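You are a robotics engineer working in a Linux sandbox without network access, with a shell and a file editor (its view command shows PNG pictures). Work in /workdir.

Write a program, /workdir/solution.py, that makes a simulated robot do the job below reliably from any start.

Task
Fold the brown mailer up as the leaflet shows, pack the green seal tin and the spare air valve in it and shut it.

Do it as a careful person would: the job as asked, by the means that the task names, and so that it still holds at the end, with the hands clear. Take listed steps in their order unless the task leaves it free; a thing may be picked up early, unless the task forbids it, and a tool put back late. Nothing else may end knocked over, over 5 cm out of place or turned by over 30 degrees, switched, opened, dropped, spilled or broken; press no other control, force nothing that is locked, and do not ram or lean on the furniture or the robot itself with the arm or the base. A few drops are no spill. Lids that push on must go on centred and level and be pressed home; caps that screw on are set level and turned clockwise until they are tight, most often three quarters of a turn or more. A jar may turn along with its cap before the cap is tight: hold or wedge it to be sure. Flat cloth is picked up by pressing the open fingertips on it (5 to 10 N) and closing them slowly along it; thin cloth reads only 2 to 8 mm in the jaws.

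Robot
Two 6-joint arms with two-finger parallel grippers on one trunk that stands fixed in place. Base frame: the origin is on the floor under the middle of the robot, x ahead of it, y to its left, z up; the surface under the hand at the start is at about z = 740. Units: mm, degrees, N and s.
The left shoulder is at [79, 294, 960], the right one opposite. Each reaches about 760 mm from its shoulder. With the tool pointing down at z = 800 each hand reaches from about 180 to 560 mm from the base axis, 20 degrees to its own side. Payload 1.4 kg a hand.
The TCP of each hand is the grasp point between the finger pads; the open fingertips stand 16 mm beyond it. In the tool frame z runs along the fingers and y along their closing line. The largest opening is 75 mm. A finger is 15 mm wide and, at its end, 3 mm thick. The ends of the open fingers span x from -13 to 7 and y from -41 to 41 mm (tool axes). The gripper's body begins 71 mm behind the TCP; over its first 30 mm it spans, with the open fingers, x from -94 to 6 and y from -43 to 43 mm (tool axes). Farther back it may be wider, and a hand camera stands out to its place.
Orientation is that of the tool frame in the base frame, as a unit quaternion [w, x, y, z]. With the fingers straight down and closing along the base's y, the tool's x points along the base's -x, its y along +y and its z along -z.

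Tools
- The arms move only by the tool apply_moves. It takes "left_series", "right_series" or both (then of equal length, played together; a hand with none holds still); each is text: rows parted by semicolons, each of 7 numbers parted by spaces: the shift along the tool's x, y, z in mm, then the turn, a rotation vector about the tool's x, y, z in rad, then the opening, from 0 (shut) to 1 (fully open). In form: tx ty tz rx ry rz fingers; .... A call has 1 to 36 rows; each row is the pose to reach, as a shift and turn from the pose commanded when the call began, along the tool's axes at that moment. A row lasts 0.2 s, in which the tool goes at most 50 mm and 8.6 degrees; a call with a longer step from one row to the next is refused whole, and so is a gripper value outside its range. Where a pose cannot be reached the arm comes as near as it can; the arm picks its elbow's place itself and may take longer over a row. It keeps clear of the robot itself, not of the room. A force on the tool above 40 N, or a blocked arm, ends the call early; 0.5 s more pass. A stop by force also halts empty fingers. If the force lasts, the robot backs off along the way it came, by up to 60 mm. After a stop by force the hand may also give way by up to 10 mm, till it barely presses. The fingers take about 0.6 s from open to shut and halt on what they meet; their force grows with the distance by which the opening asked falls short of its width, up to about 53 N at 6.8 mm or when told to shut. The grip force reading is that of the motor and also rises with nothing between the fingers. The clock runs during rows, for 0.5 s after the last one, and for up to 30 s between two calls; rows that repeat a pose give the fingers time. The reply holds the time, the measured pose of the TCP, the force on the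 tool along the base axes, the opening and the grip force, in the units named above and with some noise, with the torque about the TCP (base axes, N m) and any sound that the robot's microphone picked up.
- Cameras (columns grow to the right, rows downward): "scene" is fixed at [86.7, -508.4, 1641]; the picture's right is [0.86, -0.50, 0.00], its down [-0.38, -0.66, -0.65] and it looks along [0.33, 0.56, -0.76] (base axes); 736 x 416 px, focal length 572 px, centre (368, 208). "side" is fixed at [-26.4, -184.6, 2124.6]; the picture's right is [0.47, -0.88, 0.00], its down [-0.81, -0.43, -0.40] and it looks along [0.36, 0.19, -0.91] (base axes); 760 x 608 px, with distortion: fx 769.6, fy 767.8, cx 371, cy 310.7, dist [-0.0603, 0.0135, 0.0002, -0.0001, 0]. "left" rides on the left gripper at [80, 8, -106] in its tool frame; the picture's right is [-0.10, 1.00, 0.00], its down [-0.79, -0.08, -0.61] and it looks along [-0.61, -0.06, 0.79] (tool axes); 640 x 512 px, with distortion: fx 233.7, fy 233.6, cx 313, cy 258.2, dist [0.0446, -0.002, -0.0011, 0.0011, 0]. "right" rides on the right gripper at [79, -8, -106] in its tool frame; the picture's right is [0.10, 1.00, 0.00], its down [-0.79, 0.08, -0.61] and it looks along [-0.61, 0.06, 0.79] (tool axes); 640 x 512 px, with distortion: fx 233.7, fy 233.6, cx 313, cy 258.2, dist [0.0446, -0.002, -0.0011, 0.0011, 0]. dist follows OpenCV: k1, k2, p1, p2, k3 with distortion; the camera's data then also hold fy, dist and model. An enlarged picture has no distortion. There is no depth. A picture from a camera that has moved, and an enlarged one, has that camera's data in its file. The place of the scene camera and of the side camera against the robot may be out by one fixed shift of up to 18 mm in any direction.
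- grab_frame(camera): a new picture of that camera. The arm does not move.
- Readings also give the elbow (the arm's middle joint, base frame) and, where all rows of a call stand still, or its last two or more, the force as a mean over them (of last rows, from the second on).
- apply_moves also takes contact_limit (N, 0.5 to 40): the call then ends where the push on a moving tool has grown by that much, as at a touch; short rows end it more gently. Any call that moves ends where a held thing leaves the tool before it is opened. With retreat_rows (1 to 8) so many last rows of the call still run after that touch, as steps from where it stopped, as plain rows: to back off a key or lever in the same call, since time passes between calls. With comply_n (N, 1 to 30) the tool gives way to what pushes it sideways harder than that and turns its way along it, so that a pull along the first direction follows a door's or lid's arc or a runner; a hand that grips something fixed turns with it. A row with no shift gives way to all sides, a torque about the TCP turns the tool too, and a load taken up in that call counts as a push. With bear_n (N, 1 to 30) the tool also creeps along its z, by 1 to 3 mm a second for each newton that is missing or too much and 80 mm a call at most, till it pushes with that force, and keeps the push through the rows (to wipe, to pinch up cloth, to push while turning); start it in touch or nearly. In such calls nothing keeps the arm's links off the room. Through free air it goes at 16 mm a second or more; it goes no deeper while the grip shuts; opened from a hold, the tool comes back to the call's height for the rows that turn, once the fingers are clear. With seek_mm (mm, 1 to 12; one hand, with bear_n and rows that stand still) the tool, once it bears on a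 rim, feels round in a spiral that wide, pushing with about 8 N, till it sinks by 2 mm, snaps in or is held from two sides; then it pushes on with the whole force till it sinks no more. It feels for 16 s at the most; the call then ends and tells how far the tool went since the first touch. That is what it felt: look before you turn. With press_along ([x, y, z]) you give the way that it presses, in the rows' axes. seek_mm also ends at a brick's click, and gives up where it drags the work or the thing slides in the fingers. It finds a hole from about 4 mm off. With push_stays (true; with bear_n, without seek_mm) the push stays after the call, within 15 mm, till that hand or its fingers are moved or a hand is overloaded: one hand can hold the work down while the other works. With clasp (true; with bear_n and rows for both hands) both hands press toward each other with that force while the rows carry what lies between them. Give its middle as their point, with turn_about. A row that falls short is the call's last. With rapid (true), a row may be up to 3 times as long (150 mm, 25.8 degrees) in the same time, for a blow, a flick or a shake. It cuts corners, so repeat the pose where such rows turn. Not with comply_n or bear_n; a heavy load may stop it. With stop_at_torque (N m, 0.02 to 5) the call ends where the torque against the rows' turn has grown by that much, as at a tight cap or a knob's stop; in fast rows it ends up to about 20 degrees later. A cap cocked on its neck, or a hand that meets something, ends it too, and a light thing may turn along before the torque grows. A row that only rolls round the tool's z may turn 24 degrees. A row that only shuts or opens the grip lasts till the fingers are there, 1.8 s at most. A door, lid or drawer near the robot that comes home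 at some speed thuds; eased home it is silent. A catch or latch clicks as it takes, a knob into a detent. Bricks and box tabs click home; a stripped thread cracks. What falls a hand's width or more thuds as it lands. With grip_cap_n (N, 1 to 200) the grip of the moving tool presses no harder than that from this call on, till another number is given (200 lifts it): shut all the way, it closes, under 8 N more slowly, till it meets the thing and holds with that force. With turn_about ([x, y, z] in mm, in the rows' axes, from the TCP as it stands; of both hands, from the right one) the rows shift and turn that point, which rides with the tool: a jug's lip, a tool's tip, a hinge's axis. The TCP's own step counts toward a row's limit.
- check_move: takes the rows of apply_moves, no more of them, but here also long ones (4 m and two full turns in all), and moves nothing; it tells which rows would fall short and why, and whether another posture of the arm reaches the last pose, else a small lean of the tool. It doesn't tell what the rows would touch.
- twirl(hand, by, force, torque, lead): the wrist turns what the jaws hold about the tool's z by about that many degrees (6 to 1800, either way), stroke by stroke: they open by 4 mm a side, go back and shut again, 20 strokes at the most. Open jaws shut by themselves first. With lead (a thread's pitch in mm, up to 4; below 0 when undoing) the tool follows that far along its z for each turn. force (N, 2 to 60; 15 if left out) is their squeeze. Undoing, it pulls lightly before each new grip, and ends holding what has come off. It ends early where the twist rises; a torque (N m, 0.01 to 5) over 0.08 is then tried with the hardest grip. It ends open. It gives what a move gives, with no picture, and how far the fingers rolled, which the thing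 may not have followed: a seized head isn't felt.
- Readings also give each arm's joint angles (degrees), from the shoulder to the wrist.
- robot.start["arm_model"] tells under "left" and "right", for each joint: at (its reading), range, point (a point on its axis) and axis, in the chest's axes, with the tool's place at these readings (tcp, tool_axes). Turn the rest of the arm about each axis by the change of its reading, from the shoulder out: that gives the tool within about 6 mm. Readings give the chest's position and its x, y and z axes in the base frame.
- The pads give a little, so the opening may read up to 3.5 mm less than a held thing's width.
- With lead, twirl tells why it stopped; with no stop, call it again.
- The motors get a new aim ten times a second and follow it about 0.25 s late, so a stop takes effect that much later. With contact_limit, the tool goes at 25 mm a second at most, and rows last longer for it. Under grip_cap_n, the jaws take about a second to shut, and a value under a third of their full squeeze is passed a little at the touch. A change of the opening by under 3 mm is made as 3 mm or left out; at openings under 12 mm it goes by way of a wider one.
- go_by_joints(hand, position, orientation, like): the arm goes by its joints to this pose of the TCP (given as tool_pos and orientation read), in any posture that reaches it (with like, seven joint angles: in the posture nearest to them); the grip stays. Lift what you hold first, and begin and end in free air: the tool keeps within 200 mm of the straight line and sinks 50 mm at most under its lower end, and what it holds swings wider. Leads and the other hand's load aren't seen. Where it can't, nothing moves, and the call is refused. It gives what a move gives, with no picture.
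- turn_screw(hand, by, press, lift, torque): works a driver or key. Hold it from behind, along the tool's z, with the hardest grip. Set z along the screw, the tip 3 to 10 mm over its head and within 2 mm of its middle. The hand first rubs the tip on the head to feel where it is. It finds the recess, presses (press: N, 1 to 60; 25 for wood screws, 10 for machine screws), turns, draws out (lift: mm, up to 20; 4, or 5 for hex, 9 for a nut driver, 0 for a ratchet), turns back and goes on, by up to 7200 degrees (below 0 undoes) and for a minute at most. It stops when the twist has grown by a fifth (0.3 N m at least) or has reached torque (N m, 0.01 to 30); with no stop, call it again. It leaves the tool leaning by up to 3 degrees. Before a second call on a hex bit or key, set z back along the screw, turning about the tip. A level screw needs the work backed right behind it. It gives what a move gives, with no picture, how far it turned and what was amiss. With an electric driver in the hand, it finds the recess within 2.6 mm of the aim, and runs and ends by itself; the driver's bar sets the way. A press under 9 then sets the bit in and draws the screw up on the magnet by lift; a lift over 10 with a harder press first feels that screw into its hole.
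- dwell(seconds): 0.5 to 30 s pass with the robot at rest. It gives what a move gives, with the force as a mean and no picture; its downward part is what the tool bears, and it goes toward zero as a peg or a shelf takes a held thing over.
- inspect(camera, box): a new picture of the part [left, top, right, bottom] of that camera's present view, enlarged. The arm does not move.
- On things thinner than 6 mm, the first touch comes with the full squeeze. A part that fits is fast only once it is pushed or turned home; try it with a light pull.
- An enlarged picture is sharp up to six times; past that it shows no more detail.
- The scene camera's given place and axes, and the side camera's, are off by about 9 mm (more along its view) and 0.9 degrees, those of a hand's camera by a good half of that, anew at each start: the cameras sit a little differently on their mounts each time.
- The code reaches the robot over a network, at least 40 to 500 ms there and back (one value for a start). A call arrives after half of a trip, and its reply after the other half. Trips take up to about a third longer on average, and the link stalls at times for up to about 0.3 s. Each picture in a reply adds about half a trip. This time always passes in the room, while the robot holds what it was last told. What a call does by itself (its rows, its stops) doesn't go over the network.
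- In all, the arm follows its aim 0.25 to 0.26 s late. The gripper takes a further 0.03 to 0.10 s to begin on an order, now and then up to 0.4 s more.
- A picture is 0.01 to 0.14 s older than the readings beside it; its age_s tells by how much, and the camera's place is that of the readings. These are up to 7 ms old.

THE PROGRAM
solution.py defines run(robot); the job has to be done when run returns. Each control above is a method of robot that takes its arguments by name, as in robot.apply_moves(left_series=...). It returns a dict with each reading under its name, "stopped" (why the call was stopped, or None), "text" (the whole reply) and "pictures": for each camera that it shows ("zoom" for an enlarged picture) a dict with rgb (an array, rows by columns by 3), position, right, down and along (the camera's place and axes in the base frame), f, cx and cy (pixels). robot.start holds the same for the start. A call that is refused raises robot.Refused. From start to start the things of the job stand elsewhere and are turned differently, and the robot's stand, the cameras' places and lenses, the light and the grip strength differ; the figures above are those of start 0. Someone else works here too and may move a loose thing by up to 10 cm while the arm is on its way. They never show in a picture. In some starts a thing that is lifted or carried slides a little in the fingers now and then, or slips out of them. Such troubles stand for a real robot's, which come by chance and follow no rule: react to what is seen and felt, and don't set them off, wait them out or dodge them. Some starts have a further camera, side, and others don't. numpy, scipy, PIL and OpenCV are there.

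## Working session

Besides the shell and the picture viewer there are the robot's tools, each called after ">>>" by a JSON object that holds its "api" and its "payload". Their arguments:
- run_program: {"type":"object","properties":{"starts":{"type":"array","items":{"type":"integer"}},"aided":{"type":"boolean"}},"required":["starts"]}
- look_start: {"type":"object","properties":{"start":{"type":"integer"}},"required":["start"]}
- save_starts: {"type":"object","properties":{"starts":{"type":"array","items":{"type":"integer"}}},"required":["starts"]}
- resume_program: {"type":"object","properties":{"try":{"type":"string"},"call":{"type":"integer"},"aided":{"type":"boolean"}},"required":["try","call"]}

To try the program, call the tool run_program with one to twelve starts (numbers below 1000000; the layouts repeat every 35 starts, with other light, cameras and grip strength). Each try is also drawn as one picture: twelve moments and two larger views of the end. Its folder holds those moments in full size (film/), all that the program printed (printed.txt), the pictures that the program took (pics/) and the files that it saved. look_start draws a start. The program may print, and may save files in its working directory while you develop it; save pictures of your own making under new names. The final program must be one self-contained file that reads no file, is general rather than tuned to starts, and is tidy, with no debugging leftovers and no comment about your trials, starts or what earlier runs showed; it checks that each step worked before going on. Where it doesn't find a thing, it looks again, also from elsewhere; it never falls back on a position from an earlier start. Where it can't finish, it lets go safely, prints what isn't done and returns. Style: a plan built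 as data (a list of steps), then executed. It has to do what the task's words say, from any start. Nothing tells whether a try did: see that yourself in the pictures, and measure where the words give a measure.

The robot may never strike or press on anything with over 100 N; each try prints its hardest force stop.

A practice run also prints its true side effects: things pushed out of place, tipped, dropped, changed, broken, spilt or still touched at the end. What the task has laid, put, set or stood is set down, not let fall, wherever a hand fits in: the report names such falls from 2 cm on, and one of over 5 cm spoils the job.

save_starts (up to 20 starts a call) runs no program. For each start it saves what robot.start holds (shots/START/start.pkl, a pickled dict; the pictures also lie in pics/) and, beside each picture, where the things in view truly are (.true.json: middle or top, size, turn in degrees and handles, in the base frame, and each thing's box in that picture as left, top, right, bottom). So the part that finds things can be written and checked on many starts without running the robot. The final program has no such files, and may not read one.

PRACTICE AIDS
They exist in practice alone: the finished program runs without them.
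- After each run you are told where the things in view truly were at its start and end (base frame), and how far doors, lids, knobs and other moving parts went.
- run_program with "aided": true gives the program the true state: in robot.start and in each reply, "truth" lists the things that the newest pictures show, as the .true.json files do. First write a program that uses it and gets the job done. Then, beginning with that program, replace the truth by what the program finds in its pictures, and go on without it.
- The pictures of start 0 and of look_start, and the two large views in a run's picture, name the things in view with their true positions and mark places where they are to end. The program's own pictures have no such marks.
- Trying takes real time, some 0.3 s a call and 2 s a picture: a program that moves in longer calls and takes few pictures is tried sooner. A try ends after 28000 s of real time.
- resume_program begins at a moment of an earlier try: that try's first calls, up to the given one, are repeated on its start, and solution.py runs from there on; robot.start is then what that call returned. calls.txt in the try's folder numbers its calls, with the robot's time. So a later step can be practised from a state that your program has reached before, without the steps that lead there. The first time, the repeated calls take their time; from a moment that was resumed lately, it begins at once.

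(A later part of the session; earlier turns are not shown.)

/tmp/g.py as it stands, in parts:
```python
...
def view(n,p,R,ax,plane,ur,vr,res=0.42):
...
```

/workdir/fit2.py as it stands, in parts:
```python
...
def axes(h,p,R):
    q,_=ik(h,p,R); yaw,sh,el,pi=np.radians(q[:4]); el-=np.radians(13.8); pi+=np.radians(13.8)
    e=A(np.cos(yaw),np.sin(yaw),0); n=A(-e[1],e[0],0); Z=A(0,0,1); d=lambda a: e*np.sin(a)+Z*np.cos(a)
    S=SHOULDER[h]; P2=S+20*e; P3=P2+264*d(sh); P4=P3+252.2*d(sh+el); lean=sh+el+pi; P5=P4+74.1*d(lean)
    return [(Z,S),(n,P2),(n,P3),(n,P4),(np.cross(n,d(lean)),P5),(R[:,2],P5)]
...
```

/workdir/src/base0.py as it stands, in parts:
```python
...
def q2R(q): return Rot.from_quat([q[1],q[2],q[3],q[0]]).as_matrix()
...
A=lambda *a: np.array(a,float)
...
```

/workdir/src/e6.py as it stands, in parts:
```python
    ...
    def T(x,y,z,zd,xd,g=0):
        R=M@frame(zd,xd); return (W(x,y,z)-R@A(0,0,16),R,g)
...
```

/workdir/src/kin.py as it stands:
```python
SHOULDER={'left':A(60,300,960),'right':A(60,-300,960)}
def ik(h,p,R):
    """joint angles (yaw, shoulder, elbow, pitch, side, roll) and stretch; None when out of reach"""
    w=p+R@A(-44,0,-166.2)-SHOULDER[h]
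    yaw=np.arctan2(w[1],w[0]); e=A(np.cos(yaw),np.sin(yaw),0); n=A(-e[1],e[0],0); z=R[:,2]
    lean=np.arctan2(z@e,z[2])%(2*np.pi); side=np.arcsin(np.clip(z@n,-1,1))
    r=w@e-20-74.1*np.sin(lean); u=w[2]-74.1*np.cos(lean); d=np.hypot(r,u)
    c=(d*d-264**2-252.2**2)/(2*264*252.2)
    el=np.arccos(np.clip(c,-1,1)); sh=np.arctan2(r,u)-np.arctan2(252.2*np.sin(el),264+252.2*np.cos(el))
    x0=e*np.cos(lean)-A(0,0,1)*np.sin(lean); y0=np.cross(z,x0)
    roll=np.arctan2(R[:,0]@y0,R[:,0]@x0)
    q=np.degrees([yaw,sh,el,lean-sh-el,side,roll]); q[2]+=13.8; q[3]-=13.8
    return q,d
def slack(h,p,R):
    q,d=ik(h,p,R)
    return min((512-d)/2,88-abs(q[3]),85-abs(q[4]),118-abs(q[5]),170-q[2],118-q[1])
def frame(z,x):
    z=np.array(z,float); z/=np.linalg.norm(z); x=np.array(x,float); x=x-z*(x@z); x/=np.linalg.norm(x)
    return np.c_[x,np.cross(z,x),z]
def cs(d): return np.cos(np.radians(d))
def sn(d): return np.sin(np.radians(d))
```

View /workdir/v/a.png

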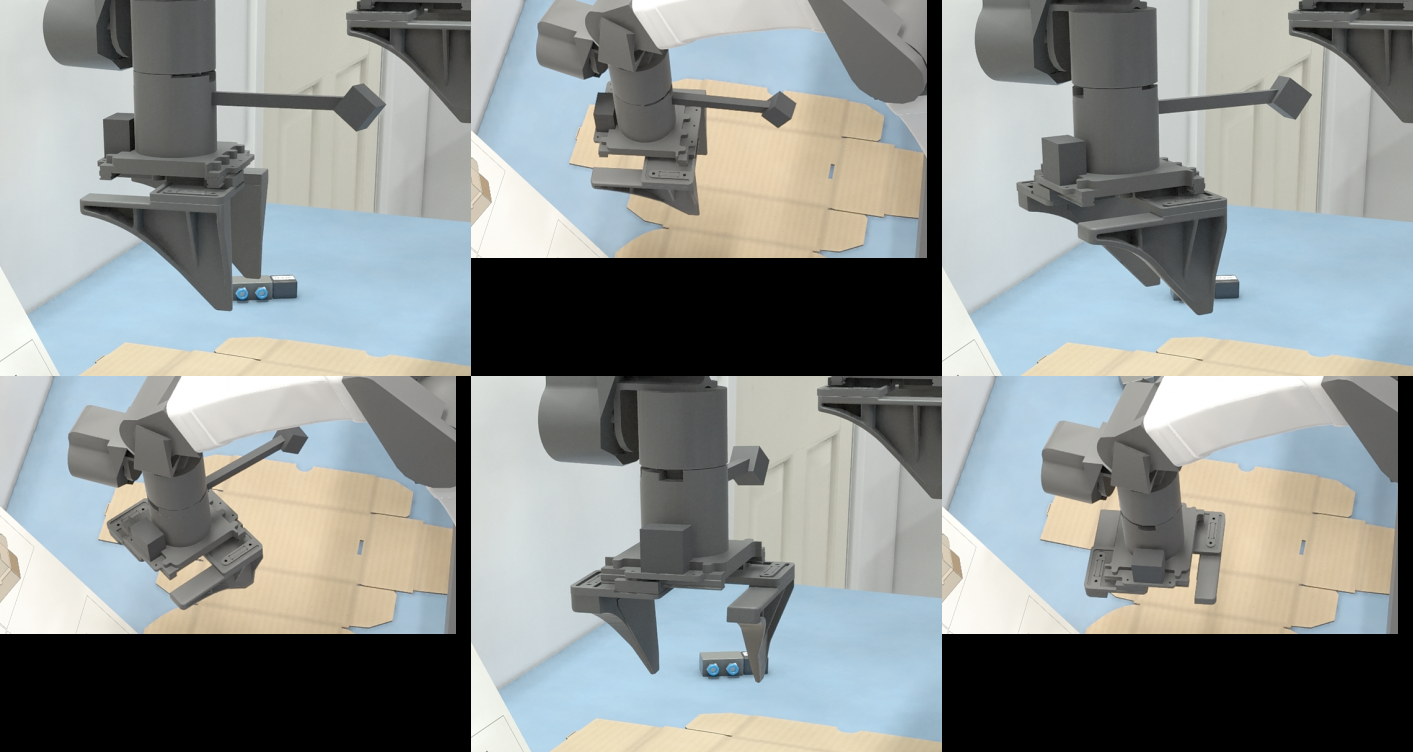

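```bash
cd /workdir; python3 - <<'E'
exec(open('src/base0.py').read()); exec(open('src/kin.py').read())
np.set_printoptions(precision=2,formatter={'float':lambda x:f'{x:6.2f}'})
for run in ('018_start2','018_start16'):
    L=pickle.load(open(f'runs/{run}/log.pkl','rb'))
    prev={}
    for r in L:
        if 'cmd' not in r: continue
        for h in ('right','left'):
            qc=ik(h,*r['cmd'][h][:2])[0]; q=ik(h,A(*r[h+'_tool_pos']),q2R(r[h+'_orientation']))[0]
            if h in prev and abs(qc-prev[h]).max()>.01 and (h=='right' or run=='018_start2'): print(h[0],'move',np.array2string((qc-prev[h]),formatter={'float':lambda x:f'{x:4.0f}'}),'err',q-qc)
            prev[h]=qc
E
```

```text
r move [   0    5    6  -11    0    0] err [  0.05  -0.10  -0.34   0.66   0.28  -0.06]
r move [  10   -0    1   -0    0   10] err [  0.03  -0.11   0.15   0.21   0.24  -0.54]
r move [ -11   15  -28   13    0  -11] err [ -0.08  -0.50   0.54  -0.67   0.13   0.50]
r move [  -9  -17   33  -15    0   -9] err [  0.01   0.66  -0.48   0.70   0.01   0.47]
r move [  14    5   -9    4    0  -36] err [ -0.06  -0.34   0.19  -0.46   0.09   0.66]
r move [   4   -4    8   -4    0  -46] err [ -0.09  -0.03   0.41   0.10   0.17   0.50]
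r move [ -11   -3    5   -2    0  134] err [ -0.10   0.14   0.37   0.14   0.09  -0.68]
r move [  -7   -2   10  -21   27  -49] err [  0.02  -0.28   0.12   0.20  -0.74   0.63]
r move [  17   25  -49   54  -46   17] err [ -0.01  -0.50   0.48  -0.99   0.76  -0.64]
r move [  -1  -32   57  -66    0   -8] err [ -0.10   0.15   0.04   0.81  -0.16   0.27]
r move [  -2   15  -29   17    4   -1] err [  0.15  -0.36   0.28  -0.93  -0.77   0.46]
r move [ -12    3   -1   21   38  -12] err [  0.00  -0.36   0.13  -0.50  -0.72   0.77]
r move [   8  -17   25  -25   -2  -77] err [ -0.03   0.28  -0.15   0.75  -0.63   0.64]
r move [   0   12  -25   26  -21   88] err [  0.13  -0.25   0.11  -0.53   0.39  -0.78]
r move [   0    1    1   -2    0    0] err [  0.06  -0.33  -0.01   0.40   0.32  -0.29]
r move [ -40  -44   37    7    0  -40] err [  0.16  -0.14   0.03  -0.15  -0.32   1.65]
l move [ -52   46  -38   -8    0  -52] err [ -0.05  -0.30   0.34  -0.64  -0.29   0.63]
l move [   0    5    6  -11    0    0] err [ -0.09  -0.13  -0.36   0.81  -0.35   0.37]
l move [ -10   -0    1   -0    0  -10] err [  0.03   0.21  -0.05   0.49  -0.31   0.49]
l move [  11   15  -28   13    0   11] err [  0.08  -0.57   0.70  -0.77  -0.13  -0.60]
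l move [   9  -17   33  -15    0    9] err [ -0.07   0.26   0.03   0.68  -0.06  -0.76]
l move [ -14    5   -9    4    0   36] err [  0.00  -0.38   0.57  -0.72  -0.23  -0.56]
l move [  -4   -4    8   -4    0   46] err [  0.04   0.15   0.22  -0.01  -0.18  -0.87]
l move [  11   -3    5   -2    0 -134] err [ -0.09   0.50  -0.42   0.73  -0.11   0.61]
l move [   7   -2   10  -21  -27   49] err [ -0.09  -0.20   0.02   0.59   0.85  -0.84]
l move [ -17   25  -49   54   46  -17] err [  0.01  -0.62   0.68  -1.26  -0.78   0.67]
l move [  47  -62   66  -21  -19   50] err [ -0.30   0.43  -0.19   0.17   0.50  -2.03]
r move [  44   60  -61    2    0   44] err [ -0.07  -0.42  -0.01   1.45   0.36  -0.31]
r move [   0    2    1   -3    0    0] err [ -0.12  -0.81  -0.51   1.78   1.08  -0.23]
r move [  -2   -3    6   -3    0   -2] err [  0.51  -0.97  -0.36  -0.55   2.88   1.48]
r move [  -3   -4    8   -4    0   -3] err [  0.44  -0.82  -0.78  -0.47   3.44   2.11]
r move [  -2    6  -12    6    0   -2] err [  0.34  -0.77   0.09   2.73   3.02   0.75]
r move [   3    2   -4    2    0  -27] err [ -0.07  -0.60  -0.78   0.50   2.12   2.29]
r move [  -4   -4    9   -4    0   46] err [  0.29  -0.63  -0.25   2.63   3.14  -2.85]
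r move [   0    5    6  -11    0    0] err [ -0.08  -0.58   0.52   0.22   0.38  -0.31]
r move [  10   -0    1   -0    0   10] err [ -0.06  -0.47   0.41  -0.09   0.33  -0.63]
r move [ -11   15  -28   13    0  -11] err [ -0.00  -0.76   1.00  -1.13   0.10   0.57]
r move [  -9  -17   33  -15    0   -9] err [  0.02   0.04   0.04   0.69  -0.03   0.60]
r move [  14    5   -9    4    0  -36] err [  0.05  -0.08  -0.15  -0.16   0.14   0.76]
r move [   4   -4    8   -4    0  -46] err [  0.07   0.24   0.34   0.12   0.03   0.74]
r move [ -11   -3    5   -2    0  134] err [ -0.03   0.13   0.16   0.17   0.23  -0.88]
r move [  -7   -2   10  -21   27  -49] err [  0.07  -0.41   0.02   0.89  -0.94   0.67]
r move [  17   25  -49   54  -46   17] err [  0.06  -1.23   1.75  -1.90   0.62  -0.84]
r move [  -1  -32   57  -66    0   -8] err [ -0.02   0.28  -0.35   1.65  -0.12   0.58]
r move [  -2   15  -29   17    4   -1] err [  0.19  -0.72   0.93  -0.94  -0.53   0.82]
r move [ -12    3   -1   21   38  -12] err [ -0.02  -0.38   0.17  -0.46  -0.82   0.74]
r move [   8  -17   25  -25   -2  -77] err [ -0.08   0.40  -0.45   0.99  -0.49   0.43]
r move [   0   12  -25   26  -21   88] err [  0.03  -0.44   0.59  -0.91   0.33  -1.00]
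r move [   0    1    1   -2    0    0] err [ -0.02  -0.56   0.29   0.18   0.35  -0.71]
r move [ -40  -44   37    7    0  -40] err [  0.39   0.17  -0.30  -0.02  -0.33   1.99]
r move [  33   53  -49   -4    0   33] err [  0.02  -0.54  -0.18   1.65   0.20  -0.55]
r move [   0    2    1   -3    0    0] err [ -0.01  -0.85  -0.37   1.48   0.26  -0.59]
r move [  -2   -2    4   -2    0   -2] err [  0.41  -0.98  -0.57   0.07   3.36   1.48]
r move [  -4   -2    5   -2    0   -4] err [  0.42  -0.88  -0.87   0.21   4.32   2.42]
r move [  -1    6  -12    6    0   -1] err [  0.17  -0.65  -0.39   3.81   2.76   1.71]
r move [   3    1   -1    1    0  -27] err [  0.01  -0.58  -0.15   4.67   0.03   2.68]
r move [  -4   -2    5   -2    0   46] err [ -0.01  -0.80  -0.81  -0.69  -1.29  -2.77]
```

```bash
mkdir -p /workdir/lib; cd /workdir; cat > lib/a_math.py <<'E'
import cv2
import numpy as np
from scipy.ndimage import map_coordinates
from scipy.spatial.transform import Rotation

HANDS = ("left", "right")
TABLE = 740.0
UP = np.array([0.0, 0.0, 1.0])


# ---------------------------------------------------------------- geometry

def vec(*values):
    return np.array(values, float)


def cos(degrees):
    return np.cos(np.radians(degrees))


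def sin(degrees):
    return np.sin(np.radians(degrees))


def unit(v):
    return v / np.maximum(np.linalg.norm(v, axis=-1, keepdims=True), 1e-9)


def wrap(degrees):
    return (degrees + 180.0) % 360.0 - 180.0


def turn(rotvec):
    return cv2.Rodrigues(np.asarray(rotvec, float))[0]


def about(axis, degrees):
    return turn(np.asarray(axis, float) * np.radians(degrees))


def rotvec(matrix):
    return Rotation.from_matrix(matrix).as_rotvec()


def frame(z, x):
    """Axes with the given z, and x as near to the given one as may be."""
    z, x = unit(vec(*z)), vec(*x)
    x = unit(x - z * (x @ z))
    return np.c_[x, np.cross(z, x), z]


E
cat > lib/b_arm.py <<'E'
# ---------------------------------------------------------------- the arms

UPPER_ARM, FOREARM, WRIST_LINK, SHOULDER_OFFSET, ELBOW_BEND = 264.0, 252.2, 74.1, 20.0, 13.8
WRIST_IN_TOOL = vec(-44, 0, -166.2)
TIP = vec(-1, 0, 16)
JOINT_LOW, JOINT_HIGH = vec(-140, -80, 20, -86, -84, -115), vec(140, 116, 170, 86, 84, 115)
FRICTION_LAG = vec(0.0, 0.35, 0.35, 0.75, 0.65, 0.7)
# Joint offsets (degrees), give of shoulder, elbow and wrist under weight, tool offset (mm).
CALIBRATION_SPREAD = vec(1, 1.5, 1.5, 2.5, 2.5, 3, 0.3, 0.6, 0.8, 1.5, 1.5, 1.5)


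class Arm:
    """Kinematics of one arm, with what is known of its errors. Joint angles are in degrees."""

    def __init__(self, hand):
        self.hand = hand
        self.shoulder = vec(60, 300 if hand == "left" else -300, 960)
        self.calibration = np.zeros(len(CALIBRATION_SPREAD))
        self.mount = np.zeros(6)
        self.command = None
        self.aim = None
        self.opening = 1.0
        self.lead = np.zeros(6)
        self.trim = np.zeros(6)

    def solve(self, p, R):
        w = p + R @ WRIST_IN_TOOL - self.shoulder
        yaw = np.degrees(np.arctan2(w[1], w[0]))
        out, across, z = vec(cos(yaw), sin(yaw), 0), vec(-sin(yaw), cos(yaw), 0), R[:, 2]
        lean = np.degrees(np.arctan2(z @ out, z[2])) % 360
        side = np.degrees(np.arcsin(np.clip(z @ across, -1, 1)))
        r, h = w @ out - SHOULDER_OFFSET - WRIST_LINK * sin(lean), w[2] - WRIST_LINK * cos(lean)
        bend = (r * r + h * h - UPPER_ARM ** 2 - FOREARM ** 2) / (2 * UPPER_ARM * FOREARM)
        elbow = np.degrees(np.arccos(np.clip(bend, -1, 1)))
        lift = np.degrees(np.arctan2(r, h) - np.arctan2(FOREARM * sin(elbow), UPPER_ARM + FOREARM * cos(elbow)))
        x = out * cos(lean) - UP * sin(lean)
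        roll = np.degrees(np.arctan2(R[:, 0] @ np.cross(z, x), R[:, 0] @ x))
        return vec(yaw, lift, elbow + ELBOW_BEND, lean - lift - elbow - ELBOW_BEND, side, roll)

    def chain(self, q):
        """The places of shoulder, elbow, forearm's end and wrist, and the tool's axes."""
        out, across = vec(cos(q[0]), sin(q[0]), 0), vec(-sin(q[0]), cos(q[0]), 0)
        points, lean = [self.shoulder + SHOULDER_OFFSET * out], q[1] + q[2] + q[3]
        for length, angle in ((UPPER_ARM, q[1]), (FOREARM, q[1] + q[2] - ELBOW_BEND), (WRIST_LINK, lean)):
            points.append(points[-1] + length * (out * sin(angle) + UP * cos(angle)))
        z = (out * sin(lean) + UP * cos(lean)) * cos(q[4]) + across * sin(q[4])
        x = out * cos(lean) - UP * sin(lean)
        x = x * cos(q[5]) + np.cross(z, x) * sin(q[5])
        return np.array(points), np.c_[x, np.cross(z, x), z]

    def forward(self, q):
        points, R = self.chain(q)
        return points[3] - R @ WRIST_IN_TOOL, R

    def error(self, q, calibration):
        points, R = self.chain(q)
        reach = (np.r_[points, [points[3] + 56 * R[:, 2]]] @ vec(cos(q[0]), sin(q[0]), 0)) / 100
        load = [sum(mass * (reach[at] - reach[joint]) for at, mass in ((1, 1.0), (2, 0.8), (4, 1.0)) if at > joint)
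                for joint in range(3)]
        return calibration[:6] + np.r_[0, calibration[6:9] * (load - vec(10, 4, 0)), 0, 0]

    def true_pose(self, q, calibration=None):
        """Where the tool really is when the motors read q."""
        calibration = self.calibration if calibration is None else calibration
        p, R = self.forward(q + self.error(q, calibration))
        return p + R @ calibration[9:], R

    def motors(self, p, R):
        """The motor readings at which the tool really is at this pose."""
        q = self.solve(p - R @ self.calibration[9:], R)
        return q - self.error(q - self.calibration[:6], self.calibration)

    def slack(self, p, R):
        """Degrees left to the nearest joint limit."""
        q = self.motors(p, R)
        return min((q - JOINT_LOW).min(), (JOINT_HIGH - q).min())


class Pose:
    """A tool pose in the base frame, with the fingers' opening in mm (None keeps it)."""

    def __init__(self, point, axes, gap=None, of=TIP):
        self.p, self.R, self.gap = point - axes @ of, axes, gap

    @property
    def tip(self):
        return self.p + self.R @ TIP

    def moved(self, shift=(0, 0, 0), gap=None):
        return Pose(self.tip + shift, self.R, self.gap if gap is None else gap)


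class Body:
    """Moves both arms through true poses and keeps their readings."""

    def __init__(self, robot):
        self.robot = robot
        self.arms = {hand: Arm(hand) for hand in HANDS}
        self.reply = robot.start
        for hand, arm in self.arms.items():
            arm.opening = self.gap(hand) / 75
            self.resync(hand)

    def reading(self, hand):
        w, x, y, z = self.reply[hand + "_orientation"]
        return vec(*self.reply[hand + "_tool_pos"]), Rotation.from_quat([x, y, z, w]).as_matrix()

    def joints(self, hand):
        return self.arms[hand].solve(*self.reading(hand))

    def pose(self, hand):
        return Pose(*self.arms[hand].true_pose(self.joints(hand)), of=np.zeros(3))

    def aimed(self, hand):
        arm = self.arms[hand]
        return Pose(*arm.true_pose(arm.aim), of=np.zeros(3))

    def lag(self, hand):
        """How far the fingertip stands from where it was sent."""
        return self.pose(hand).tip - self.aimed(hand).tip

    def gap(self, hand):
        return self.reply[hand + "_finger_gap"]

    def resync(self, hand):
        arm = self.arms[hand]
        arm.command, arm.aim = self.reading(hand), self.joints(hand)
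        arm.lead = np.zeros(6)

    def jump(self, hand, pose):
        """Goes to a pose in free air by the joints, which also fixes the commanded pose."""
        arm = self.arms[hand]
        q = arm.motors(pose.p, pose.R)
        p, R = arm.forward(q)
        x, y, z, w = Rotation.from_matrix(R).as_quat()
        self.reply = self.robot.go_by_joints(hand=hand, position=[float(v) for v in p],
                                             orientation=[float(v) for v in (w, x, y, z)])
        arm.command, arm.aim, arm.lead = (p, R), q, np.zeros(6)

    def rows(self, paths, step, swing):
        """Cuts the paths into rows of joint angles and openings, played together."""
        now = {hand: (self.aimed(hand), self.arms[hand].opening) for hand in paths}
        rows = {hand: [] for hand in paths}
        for i in range(max(map(len, paths.values()))):
            legs, count = {}, 1
            for hand, path in paths.items():
                (a, opening), b, arm = now[hand], path[min(i, len(path) - 1)], self.arms[hand]
                qa, qb = arm.motors(a.p, a.R), arm.motors(b.p, b.R)
                turned = rotvec(a.R.T @ b.R)
                angle = np.linalg.norm(qb - qa) if swing else np.degrees(np.linalg.norm(turned))
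                count = max(count, int(np.ceil(max(np.linalg.norm(b.tip - a.tip) / step, angle / (9 if swing else 6.5)))))
                now[hand] = b, opening if b.gap is None else b.gap / 75
                legs[hand] = a, b, qa, qb, turned, opening
            for hand, (a, b, qa, qb, turned, opening) in legs.items():
                for f in np.arange(1, count + 1) / count:
                    at = Pose(a.tip + f * (b.tip - a.tip), a.R @ turn(f * turned))
                    q = qa + f * (qb - qa) if swing else self.arms[hand].motors(at.p, at.R)
                    rows[hand].append((q, opening + f * (now[hand][1] - opening)))
        return rows

    def move(self, paths, step=25, swing=False, hold=0, **options):
        """Leads the fingertips along straight lines (or, with swing, by the joints). False when stopped."""
        paths = {hand: path if isinstance(path, list) else [path] for hand, path in paths.items()}
        rows = {hand: row + row[-1:] * hold for hand, row in self.rows(paths, step, swing).items()}
        sent = {}
        for hand, row in rows.items():
            arm, sent[hand] = self.arms[hand], []
            before, lead = arm.aim, arm.lead
            for q, opening in row:
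                lead = np.clip(lead + 3 * (q - before), -FRICTION_LAG, FRICTION_LAG)
                sent[hand].append((arm.forward(q + lead + arm.trim), opening, q, lead))
                before = q
        return self.play(sent, options)

    def play(self, sent, options):
        while any(sent.values()):
            count = min(36, *map(len, sent.values()))
            for hand, row in sent.items():
                R0 = self.arms[hand].command[1]
                count = min([count] + [i for i in range(1, count) if np.trace(R0.T @ row[i][0][1]) < -0.6])
            series = {}
            for hand, row in sent.items():
                p0, R0 = self.arms[hand].command
                lines, last = [], (p0, R0)
                for (p, R), opening, _, _ in row[:count]:
                    shift, turned = p - last[0], rotvec(last[1].T @ R)
                    part = min(1, 49 / (np.linalg.norm(shift) + 1e-9), 0.148 / (np.linalg.norm(turned) + 1e-9))
                    last = last[0] + part * shift, last[1] @ turn(part * turned)
                    numbers = *(R0.T @ (last[0] - p0)), *rotvec(R0.T @ last[1]), np.clip(opening, 0, 1)
                    lines.append(" ".join(f"{v:.5f}" for v in numbers))
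                series[hand + "_series"] = "; ".join(lines)
                arm = self.arms[hand]
                arm.command, (_, arm.opening, arm.aim, arm.lead) = last, row[count - 1]
                sent[hand] = row[count:]
            self.reply = self.robot.apply_moves(**series, **options)
            if self.reply["stopped"]:
                for hand in sent:
                    self.resync(hand)
                return False
        return True

    def settle(self, *hands, within=1.0):
        """Trims the commands till the free fingertips stand where they were sent."""
        for _ in range(4):
            off = [hand for hand in hands if np.linalg.norm(self.lag(hand)) > within]
            if not off:
                return
            for hand in off:
                arm = self.arms[hand]
                arm.trim = np.clip(arm.trim + 0.9 * (arm.aim - self.joints(hand)), -3, 3)
            self.move({hand: self.aimed(hand) for hand in off})


E
cat > lib/c_view.py <<'E'
# ---------------------------------------------------------------- pictures

MOUNT_SPREAD = vec(5, 5, 5, 0.5, 0.5, 0.5)
FINGER_SLANT = vec((-10.8, 10.9), (-14.6, 6.9), (-20.1, -0.1), (-25.8, -9.1), (-32.3, -19.1), (-38.2, -28.1), (-43.1, -35.1))
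FINGER_BACK = vec((2.4, 11.9), (3.6, 4.9), (5.0, -3.1), (6.4, -11.1), (9.5, -19.1), (13.7, -29.1), (17.8, -39.1), (21.5, -48.1))


class View:
    """A picture with its camera's lens and place."""

    def __init__(self, picture):
        self.rgb = cv2.GaussianBlur(np.asarray(picture["rgb"], np.float32), (0, 0), 0.6)
        self.focal = vec(picture["f"], picture.get("fy", picture["f"]))
        self.centre = vec(picture["cx"], picture["cy"])
        self.dist = vec(*picture.get("dist", (0, 0, 0, 0, 0)))
        self.p = vec(*picture["position"])
        u, _, v = np.linalg.svd(np.c_[picture["right"], picture["down"], picture["along"]])
        self.R = u @ v

    def project(self, points, place=None):
        p, R = place or (self.p, self.R)
        local = (points - p) @ R
        depth = np.maximum(local[..., 2], 1e-3)
        x, y = np.clip(local[..., 0] / depth, -2.5, 2.5), np.clip(local[..., 1] / depth, -2.5, 2.5)
        k1, k2, p1, p2, k3 = self.dist
        r2 = x * x + y * y
        k = 1 + r2 * (k1 + r2 * (k2 + r2 * k3))
        bent = x * k + 2 * p1 * x * y + p2 * (r2 + 2 * x * x), y * k + p1 * (r2 + 2 * y * y) + 2 * p2 * x * y
        return np.stack(bent, -1) * self.focal + self.centre

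    def sample(self, image, uv):
        return map_coordinates(image, [uv[..., 1], uv[..., 0]], order=1, cval=np.nan)

    def normals(self, points, tangents, place=None):
        uv = self.project(points, place)
        along = unit(self.project(points + tangents, place) - uv)
        return uv, np.c_[-along[:, 1], along[:, 0]]


def peaks(scores, offsets, least):
    """For each row, the offset of its best score to a part of a step, and whether it counts."""
    scores = np.nan_to_num(scores)
    best = scores.argmax(1)
    at, rows = np.clip(best, 1, scores.shape[1] - 2), np.arange(len(best))
    a, b, c = scores[rows, at - 1], scores[rows, at], scores[rows, at + 1]
    part = np.clip(0.5 * (a - c) / np.minimum(a - 2 * b + c, -1e-6), -0.5, 0.5)
    return offsets[at] + part * (offsets[1] - offsets[0]), (b > least) & (at == best)


def refine(residuals, x, mean, information, scale, rounds=3):
    """Robust Gauss-Newton steps under a Gaussian prior; gives the estimate and its information."""
    for _ in range(rounds):
        r = residuals(x)
        J = np.array([(residuals(x + 0.01 * e) - r) / 0.01 for e in np.eye(len(x))]).T
        weight = 1 / (scale ** 2 + r ** 2)
        H = J.T @ (J * weight[:, None]) + information
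        x = x - np.linalg.solve(H, J.T @ (weight * r) + information @ (x - mean))
    return x, H


def displaced(place, change):
    p, R = place
    return p + change[:3], turn(np.radians(change[3:6])) @ R


def finger_outline(gap):
    points, tangents = [], []
    for side in (-1, 1):
        slant = np.c_[FINGER_SLANT[:, 0], np.full(len(FINGER_SLANT), side * gap / 2), FINGER_SLANT[:, 1]]
        back = np.c_[np.full(len(FINGER_BACK), 7.0), side * (gap / 2 + FINGER_BACK[:, 0]), FINGER_BACK[:, 1]]
        for line, sense in ((slant, side), (back, -side)):
            for a, b in zip(line, line[1:]):
                points += [a + f * (b - a) for f in (0.125, 0.375, 0.625, 0.875)]
                tangents += [sense * unit(b - a)] * 4
        points += [vec(7, side * (gap / 2 + y), 14.7) for y in (1.2, 1.4, 1.6, 1.8)]
        tangents += [vec(0, -1, 0)] * 4
    return np.array(points), np.array(tangents)


def fit_mount(view, nominal, gap):
    """How the hand camera really sits, from the outline of the open fingers; None if they aren't clear."""
    points, tangents = finger_outline(gap)
    light, mount = view.rgb.max(2), np.zeros(6)
    for reach in (22, 12, 6, 3, 2):
        uv, normals = view.normals(points, tangents, displaced(nominal, mount))
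        offsets = np.arange(-reach - 3, reach + 3.1, 0.5)
        line = view.sample(light, uv[:, None] + normals[:, None] * offsets[:, None])
        dark_inside = line[:, 2:-10] < np.minimum(100, 0.7 * line[:, 10:-2])
        shift, found = peaks((line[:, 7:-5] - line[:, 5:-7]) * dark_inside, offsets[6:-6], 12)
        seen = uv + normals * shift[:, None]

        def residuals(x):
            return ((view.project(points, displaced(nominal, x)) - seen) * normals).sum(1)[found]

        mount, _ = refine(residuals, mount, 0, np.diag(MOUNT_SPREAD ** -2.0), reach / 5)
    return mount if found.sum() > 85 and np.median(abs(residuals(mount))) < 0.35 else None


E
python3 - <<'E'
import pickle
for f in ('a_math','b_arm','c_view'): exec(open(f'/workdir/lib/{f}.py').read())
np.set_printoptions(precision=2,suppress=True)
X=[];N=[]
for s in range(35):
    d=pickle.load(open(f'/workdir/shots/{s}/start.pkl','rb'))
    class Rb: start=d
    b=Body(Rb)
    for h in HANDS:
        v=View(d['pictures'][h]); p,R=b.reading(h); nom=(R.T@(v.p-p),R.T@v.R); N.append(np.r_[nom[0],np.degrees(rotvec(nom[1]))])
        m=fit_mount(v,nom,b.gap(h))
        if m is None: print(s,h,'none')
        else: X.append(m)
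        p2,R2=b.arms[h].forward(b.joints(h)); assert abs(p2-p).max()<1e-6 and abs(R2-R).max()<1e-6
print(np.mean(X,0),np.std(X,0)); N=np.array(N); print(N[::2].mean(0),N[::2].std(0),N[1::2].mean(0),N[1::2].std(0))
E
cat geo.py | head -40
```

```text
[-0.05  0.13  0.08 -0.11  0.28 -0.05] [4.19 3.06 5.02 0.3  0.29 0.28]
[  79.39    7.79 -106.03  -28.44  -31.38   91.78] [0.7  0.33 0.81 0.07 0.08 0.08] [  79.55   -7.75 -105.79  -30.57  -27.7    81.11] [0.76 0.69 0.35 0.07 0.05 0.07]
import json,pickle,glob,numpy as np,collections
acc=collections.defaultdict(list)
for s in range(35):
    T={}
    for f in glob.glob(f'shots/{s}/pics/*.true.json'):
        for t in json.load(open(f))['things']:
            T[t['name']]=t
    m=T['brown mailer']; c=np.array(m['centre'])
    # refine yaw
    a=np.radians(m['yaw'])
    if 'brown mailer left inner wall' in T and 'brown mailer right inner wall' in T:
        d=np.array(T['brown mailer right inner wall']['centre'])-T['brown mailer left inner wall']['centre']
        a=np.arctan2(d[1],d[0])
    R=np.array([[np.cos(a),-np.sin(a),0],[np.sin(a),np.cos(a),0],[0,0,1]])
    for n,t in T.items():
        if 'pivot' in t:
            acc[n].append(np.r_[R.T@(np.array(t['centre'])-c),R.T@(np.array(t['pivot'])-c),R.T@np.array(t['axis']),R.T@(np.array(t.get('handles',[c])[0])-c),t['shut_open']])
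        if 'top' in t: acc[n].append(R.T@(np.array(t['top'])-c))
np.set_printoptions(precision=1,suppress=True,linewidth=200)
for n,v in sorted(acc.items()): print(f'{n:35s}',len(v),np.mean(v,0), np.std(v,0).max().round(1))
```

```bash
cd /workdir; cat > lib/d_mailer.py <<'E'
# ---------------------------------------------------------------- the mailer
# Its frame: origin on the table under the middle of the base, x to its right, y toward the lid.

BOARD = 3.0


def blank_panels():
    """Name -> (parent, point on the crease, axis of folding up, outline in the flat blank, creased sides)."""
    def both(half):
        return half + [(-x, y) for x, y in half[::-1]]

    panels = {
        "base": (None, (0, 0), (1, 0), both([(93.3, -51.5), (93.3, 51.5)]), {0, 1, 2, 3}),
        "front": ("base", (0, -51.5), (-1, 0), both([(10.7, -112.8), (91, -112.8), (91, -51.5)]), {1, 2, 3, 5}),
        "back": ("base", (0, 51.5), (1, 0), both([(91, 51.5), (91, 113.4)]), {0, 1, 2, 3}),
        "lid": ("back", (0, 112.5), (1, 0), both([(83, 112.5), (83, 213.6)]), {0, 1, 2, 3}),
        "flap": ("lid", (0, 212), (1, 0), both([(77.8, 212), (77.8, 249), (75.3, 258.6), (67.8, 265.8), (58, 268.4)]), {9}),
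    }
    ear = [(90, 55.2), (134.5, 55.2), (138, 58.7), (138, 95.2), (113.6, 109.3), (90, 110.8)]
    wing = [(82, 116.5), (91.5, 117.6), (101, 120.7), (110, 127.4), (121, 139.3), (134.6, 158.8), (134.6, 188.5), (82, 207.3)]
    for hand, s in (("left", -1), ("right", 1)):
        for name, parent, hinge, outline, creased in (
                ("front ear", "front", 90, [(x, -y) for x, y in ear], {5}),
                ("back ear", "back", 90, ear, {5}),
                ("wing", "lid", 82, wing, {7}),
                ("outer", "base", 93.3, [(93.3, -53.2), (155, -53.2), (155, 53.2), (93.3, 53.2)], {1, 3}),
                ("top", hand + " outer", 154.4, [(154.4, -48.8), (161.1, -48.8), (161.1, 48.8), (154.4, 48.8)], {0, 1, 2, 3}),
                ("inner", hand + " top", 161.1, [(161.1, -48.6), (221, -46.1), (221, -11), (221, 11), (221, 46.1), (161.1, 48.6)], {2, 5})):
            panels[f"{hand} {name}"] = parent, (s * hinge, 0), (0, -s), [(s * x, y) for x, y in outline], creased
    return panels


PANELS = blank_panels()


def edge_samples(outline, creased, step=5.0):
    """Points along a panel's sides, with the direction that has the panel on its left, and which are cut."""
    corners = np.c_[np.array(outline, float), np.zeros(len(outline))]
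    ahead = np.roll(corners, -1, 0)
    sense = np.sign(np.cross(corners, ahead)[:, 2].sum())
    rows = []
    for i, (a, b) in enumerate(zip(corners, ahead)):
        length = np.linalg.norm(b - a)
        if length >= 9:
            for f in np.linspace(3, length - 3, max(1, int(length / step))) / length:
                rows.append(np.r_[a + f * (b - a), sense * (b - a) / length, i not in creased])
    return np.array(rows)


EDGES = {name: edge_samples(panel[3], panel[4]) for name, panel in PANELS.items()}


class Mailer:
    """Where the mailer lies and how far each crease is folded."""

    def __init__(self, x, y, yaw):
        self.place = vec(x, y, yaw)
        self.angles = dict.fromkeys(PANELS, 0.0)

    @property
    def axes(self):
        return about(UP, self.place[2])

    def point(self, x, y, z):
        return vec(*self.place[:2], TABLE) + self.axes @ vec(x, y, z)

    def local(self, point):
        return (point - self.point(0, 0, 0)) @ self.axes

    def pose(self, point, along, back, gap=None, of=TIP):
        """A tool pose from the fingertip's place, the fingers' direction and the camera's side."""
        return Pose(self.point(*point), self.axes @ frame(along, back), gap, of)

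    def frames(self):
        """For each panel, the turn and shift that take the flat blank's middle plane to its place."""
        frames = {None: (self.axes, self.point(0, 0, BOARD / 2))}
        for name, (parent, hinge, axis, _, _) in PANELS.items():
            (R, p), hinge, fold = frames[parent], vec(*hinge, 0), about((*axis, 0), self.angles[name])
            frames[name] = R @ fold, p + R @ (hinge - fold @ hinge)
        return frames


def blank_outline(mailer):
    """Points and tangents of the flat blank's upper edge, but for the narrow slits."""
    rows = np.concatenate([edges[edges[:, 6] > 0] for edges in EDGES.values()])
    rows = rows[~((abs(abs(rows[:, 1]) - 54.2) < 1.5) & (abs(rows[:, 0]) < 140))]
    return mailer.point(0, 0, BOARD) + rows[:, :3] @ mailer.axes.T, rows[:, 3:6] @ mailer.axes.T


def fit_on_blank(view, place, mailer, reaches):
    """The camera's true place over the flat blank, as a change of the given one, with its information."""
    points, tangents = blank_outline(mailer)
    red, blue = view.rgb[..., 0], view.rgb[..., 2]
    warmth = (red - blue) / (red + blue + 20)
    change, prior = np.zeros(6), np.diag(vec(30, 30, 30, 10, 10, 10) ** -2.0)
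    for reach in reaches:
        uv, normals = view.normals(points, tangents, displaced(place, change))
        offsets = np.arange(-reach - 4, reach + 4.1, 0.5)
        spots = uv[:, None] + normals[:, None] * offsets[:, None]
        light, tint = view.sample(red, spots), view.sample(warmth, spots)
        card_to_table = (tint[:, 2:-14] > 0.08) & (tint[:, 16:] < -0.04)
        shift, found = peaks((light[:, 7:-9] - light[:, 9:-7]) * card_to_table, offsets[8:-8], 8)
        seen = uv + normals * shift[:, None]
        if found.sum() < 40:
            return None

        def residuals(x):
            return ((view.project(points, displaced(place, x)) - seen) * normals).sum(1)[found]

        change, information = refine(residuals, change, 0, prior, reach / 6)
    return (change, information) if np.median(abs(residuals(change))) < 0.45 else None


E
cat > lib/e_eyes.py <<'E'
# ---------------------------------------------------------------- the hands' cameras

class Eyes:
    """Takes pictures with the hands' cameras and calibrates the arms on the flat blank."""

    def __init__(self, body):
        self.body = body
        self.nominal = {}
        self.sightings = []

    def look(self, hand):
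        """A picture whose camera stands where the calibration puts it, and the motor angles."""
        view, arm = View(self.body.robot.grab_frame(camera=hand)["pictures"][hand]), self.body.arms[hand]
        if hand not in self.nominal:
            p, R = self.body.reading(hand)
            self.nominal[hand] = R.T @ (view.p - p), R.T @ view.R
        R = view.R @ self.nominal[hand][1].T
        view.q = arm.solve(view.p - R @ self.nominal[hand][0], R)
        view.p, view.R = self.camera(hand, view.q)
        return view

    def camera(self, hand, q, calibration=None):
        arm = self.body.arms[hand]
        p, R = arm.true_pose(q, calibration)
        offset, axes = displaced(self.nominal[hand], arm.mount)
        return p + R @ offset, R @ axes

    def find_mount(self, hand, view):
        mount = fit_mount(view, self.nominal[hand], self.body.gap(hand))
        if mount is not None:
            self.body.arms[hand].mount = mount
            view.p, view.R = self.camera(hand, view.q)
        return mount is not None

    def sight_blank(self, hand, view, mailer):
        """Adds one picture of the flat blank to the calibration."""
        known = sum(sighting[0] == hand for sighting in self.sightings)
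        fit = fit_on_blank(view, (view.p, view.R), mailer, (25, 14, 7, 4, 3) if known < 4 else (12, 6, 3, 3))
        if fit is None:
            return False
        p, R = displaced((view.p, view.R), fit[0])
        spread = np.linalg.inv(fit[1]) + np.diag(vec(0.5, 0.5, 0.5, 0.15, 0.15, 0.15) ** 2)
        weight = np.linalg.cholesky(np.linalg.inv(spread)).T
        self.sightings.append((hand, view.q, mailer.local(p), mailer.axes.T @ R, weight))
        self.calibrate(mailer)
        return True

    def calibrate(self, mailer):
        arms, count = self.body.arms, len(CALIBRATION_SPREAD)

        def residuals(x):
            blank, misses = Mailer(*x[2 * count:]), []
            for hand, q, place, axes, weight in self.sightings:
                p, R = self.camera(hand, q, x[count * HANDS.index(hand):][:count])
                miss = np.r_[p - blank.point(*place), np.degrees(rotvec(R @ (blank.axes @ axes).T))]
                misses.append(weight @ miss)
            return np.concatenate(misses) / 3

        x = np.r_[arms["left"].calibration, arms["right"].calibration, mailer.place]
        spread = np.r_[CALIBRATION_SPREAD, CALIBRATION_SPREAD, 50, 50, 20]
        x, _ = refine(residuals, x, np.r_[np.zeros(2 * count), mailer.place], np.diag(spread ** -2.0) / 9, 1.0, 2)
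        arms["left"].calibration, arms["right"].calibration, mailer.place = x[:count], x[count:2 * count], x[2 * count:]
        self.miss = residuals(x).reshape(-1, 6) * 3


E
cat > lib/dev.py <<'E'
# ---------------------------------------------------------------- development only
import pickle, base64
np.set_printoptions(precision=1, suppress=True, linewidth=200)
TN = {'front wall': 'front', 'back wall': 'back', 'tuck flap': 'flap'}
def short(n):
    n = n.replace('brown mailer ', '')
    return TN.get(n, n.replace(' wall top', ' top').replace(' lid wing', ' wing').replace(' wall', ''))
def abbr(n): return ''.join(w[0] for w in n.split()).upper() if ' ' in n else n
class Spy:
    """wraps the robot: counts calls, keeps the truth, says when rows fall short"""
    def __init__(s, robot, calls=0):
        s.r = robot; s.start = robot.start; s.Refused = robot.Refused; s.truth = {}; s.fresh = set(); s.calls = calls; s.clock = 0; s.check = False; s.keep(robot.start); s.log = []
    def keep(s, r):
        if r.get('truth'): s.fresh = {short(t['name']) for t in r['truth']}
        for t in r.get('truth', []): s.truth[short(t['name'])] = t
        s.clock = r.get('clock', s.clock)
        return r
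    def __getattr__(s, name):
        def call(**kw):
            s.calls += 1
            r = s.keep(getattr(s.r, name)(**kw))
            if r.get('stopped'): print('   STOP', s.calls, r['stopped'][:110])
            if name == 'apply_moves' and 'short' in r['text']: print('   SHORT', s.calls, [l for l in r['text'].split('\n') if 'short' in l][0][:200])
            return r
        return call
    def angles(s, *names):
        return ' '.join(f"{abbr(n)}={s.truth[n]['now']:.0f}" + ('' if n in s.fresh else '?') for n in names if n in s.truth)
    def where(s):
        t = s.truth['brown mailer']; return f"{t['centre']} {t['yaw']}"
def checkpoint(name, spy, **things):
    body = things['body']; body.robot = None; reply = body.reply; body.reply = {k: v for k, v in reply.items() if k != 'pictures'}
    import copy
    state = {k: flat(v) for k, v in things.items()}
    pickle.dump((spy.calls, state), open(f'ck_{name}.pkl', 'wb')); body.robot = spy
    print('CHECKPOINT', name, 'call', spy.calls)
def flat(o):
    if isinstance(o, (Body, Arm, Eyes, Mailer, Pose)): return ('obj', type(o).__name__, {k: flat(v) for k, v in o.__dict__.items() if k not in ('robot', 'body', 'eyes')})
    if isinstance(o, dict): return {k: flat(v) for k, v in o.items()}
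    return o
def unflat(o):
    if isinstance(o, tuple) and len(o) == 3 and isinstance(o[0], str) and o[0] == 'obj':
        c = globals()[o[1]]; x = c.__new__(c); x.__dict__.update({k: unflat(v) for k, v in o[2].items()}); return x
    if isinstance(o, dict): return {k: unflat(v) for k, v in o.items()}
    return o
def restore(robot):
    calls, state = pickle.loads(base64.b64decode(STATE)); state = unflat(state); spy = Spy(robot, calls)
    state['body'].robot = spy; state['eyes'].body = state['body']
    return spy, state['body'], state['eyes'], state['mailer']
def DOWNW(yaw=0, tilt_y=0, tilt_x=0):
    """tool pointing down, leaning toward +y / +x by so many degrees, camera turned by yaw from -x"""
    return about((1, 0, 0), tilt_y) @ about((0, 1, 0), -tilt_x) @ about(UP, yaw) @ np.diag([-1., 1, -1])
def dev_calibrate(robot):
    spy = Spy(robot); body = Body(spy); eyes = Eyes(body)
    t = spy.truth['brown mailer']; mailer = Mailer(*t['centre'][:2], t['yaw']); c = mailer.point(0, 0, 0)
    body.jump('left', Pose(vec(250, 380, 930), DOWNW())); body.jump('right', Pose(vec(250, -380, 930), DOWNW()))
    for h, s in (('right', -1), ('left', 1)):
        L = [(0, 20, 110, 0, 0, 0), (0, 40, 50, 60, 0, 0), (0, 40, 50, -45, 0, 0), (-20, 40, 50, 0, 35, 0), (20, 40, 50, 0, -5, 35), (0, 20, 50, 90, 30, 0), (-30, 60, 50, 20, -15, -5)]
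        for i, (x, y, z, yaw, ty, tx) in enumerate(L):
            body.move({h: Pose(vec(min(c[0], 420) + x, c[1] + s * y, TABLE + z), DOWNW(-s * yaw, -s * ty, tx), 75)}, step=40, swing=True)
            v = eyes.look(h)
            if i == 0: print('mount', eyes.find_mount(h, v), body.arms[h].mount)
            ok = eyes.sight_blank(h, v, mailer)
            print(h[0], i, ok, 'lag', body.lag(h), 'jl', body.joints(h) - body.arms[h].aim)
        body.move({h: [body.aimed(h).moved((0, 0, 80)), Pose(vec(300, c[1] / 2 + s * 280, 880), DOWNW(), 0)]}, step=40, swing=True)
    print('miss', eyes.miss.std(0), 'mailer', mailer.place, spy.where())
    for h in HANDS: print(h, body.arms[h].calibration)
    checkpoint('cal', spy, body=body, eyes=eyes, mailer=mailer)
    return spy, body, eyes, mailer
E
cat > mk.py <<'E'
import sys,base64,glob
src=''.join(open(f).read() for f in sorted(glob.glob('/workdir/lib/[a-z]_*.py')))+open('/workdir/lib/dev.py').read()
if len(sys.argv)>2: src+='STATE=%r\n'%base64.b64encode(open(sys.argv[2],'rb').read())
else: src+='STATE=None\n'
open('/workdir/solution.py','w').write(src+open(sys.argv[1]).read())
E
cat > src/x1.py <<'E'
def run(robot):
    dev_calibrate(robot)
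E
python3 mk.py src/x1.py
```

```text
(no output)
```

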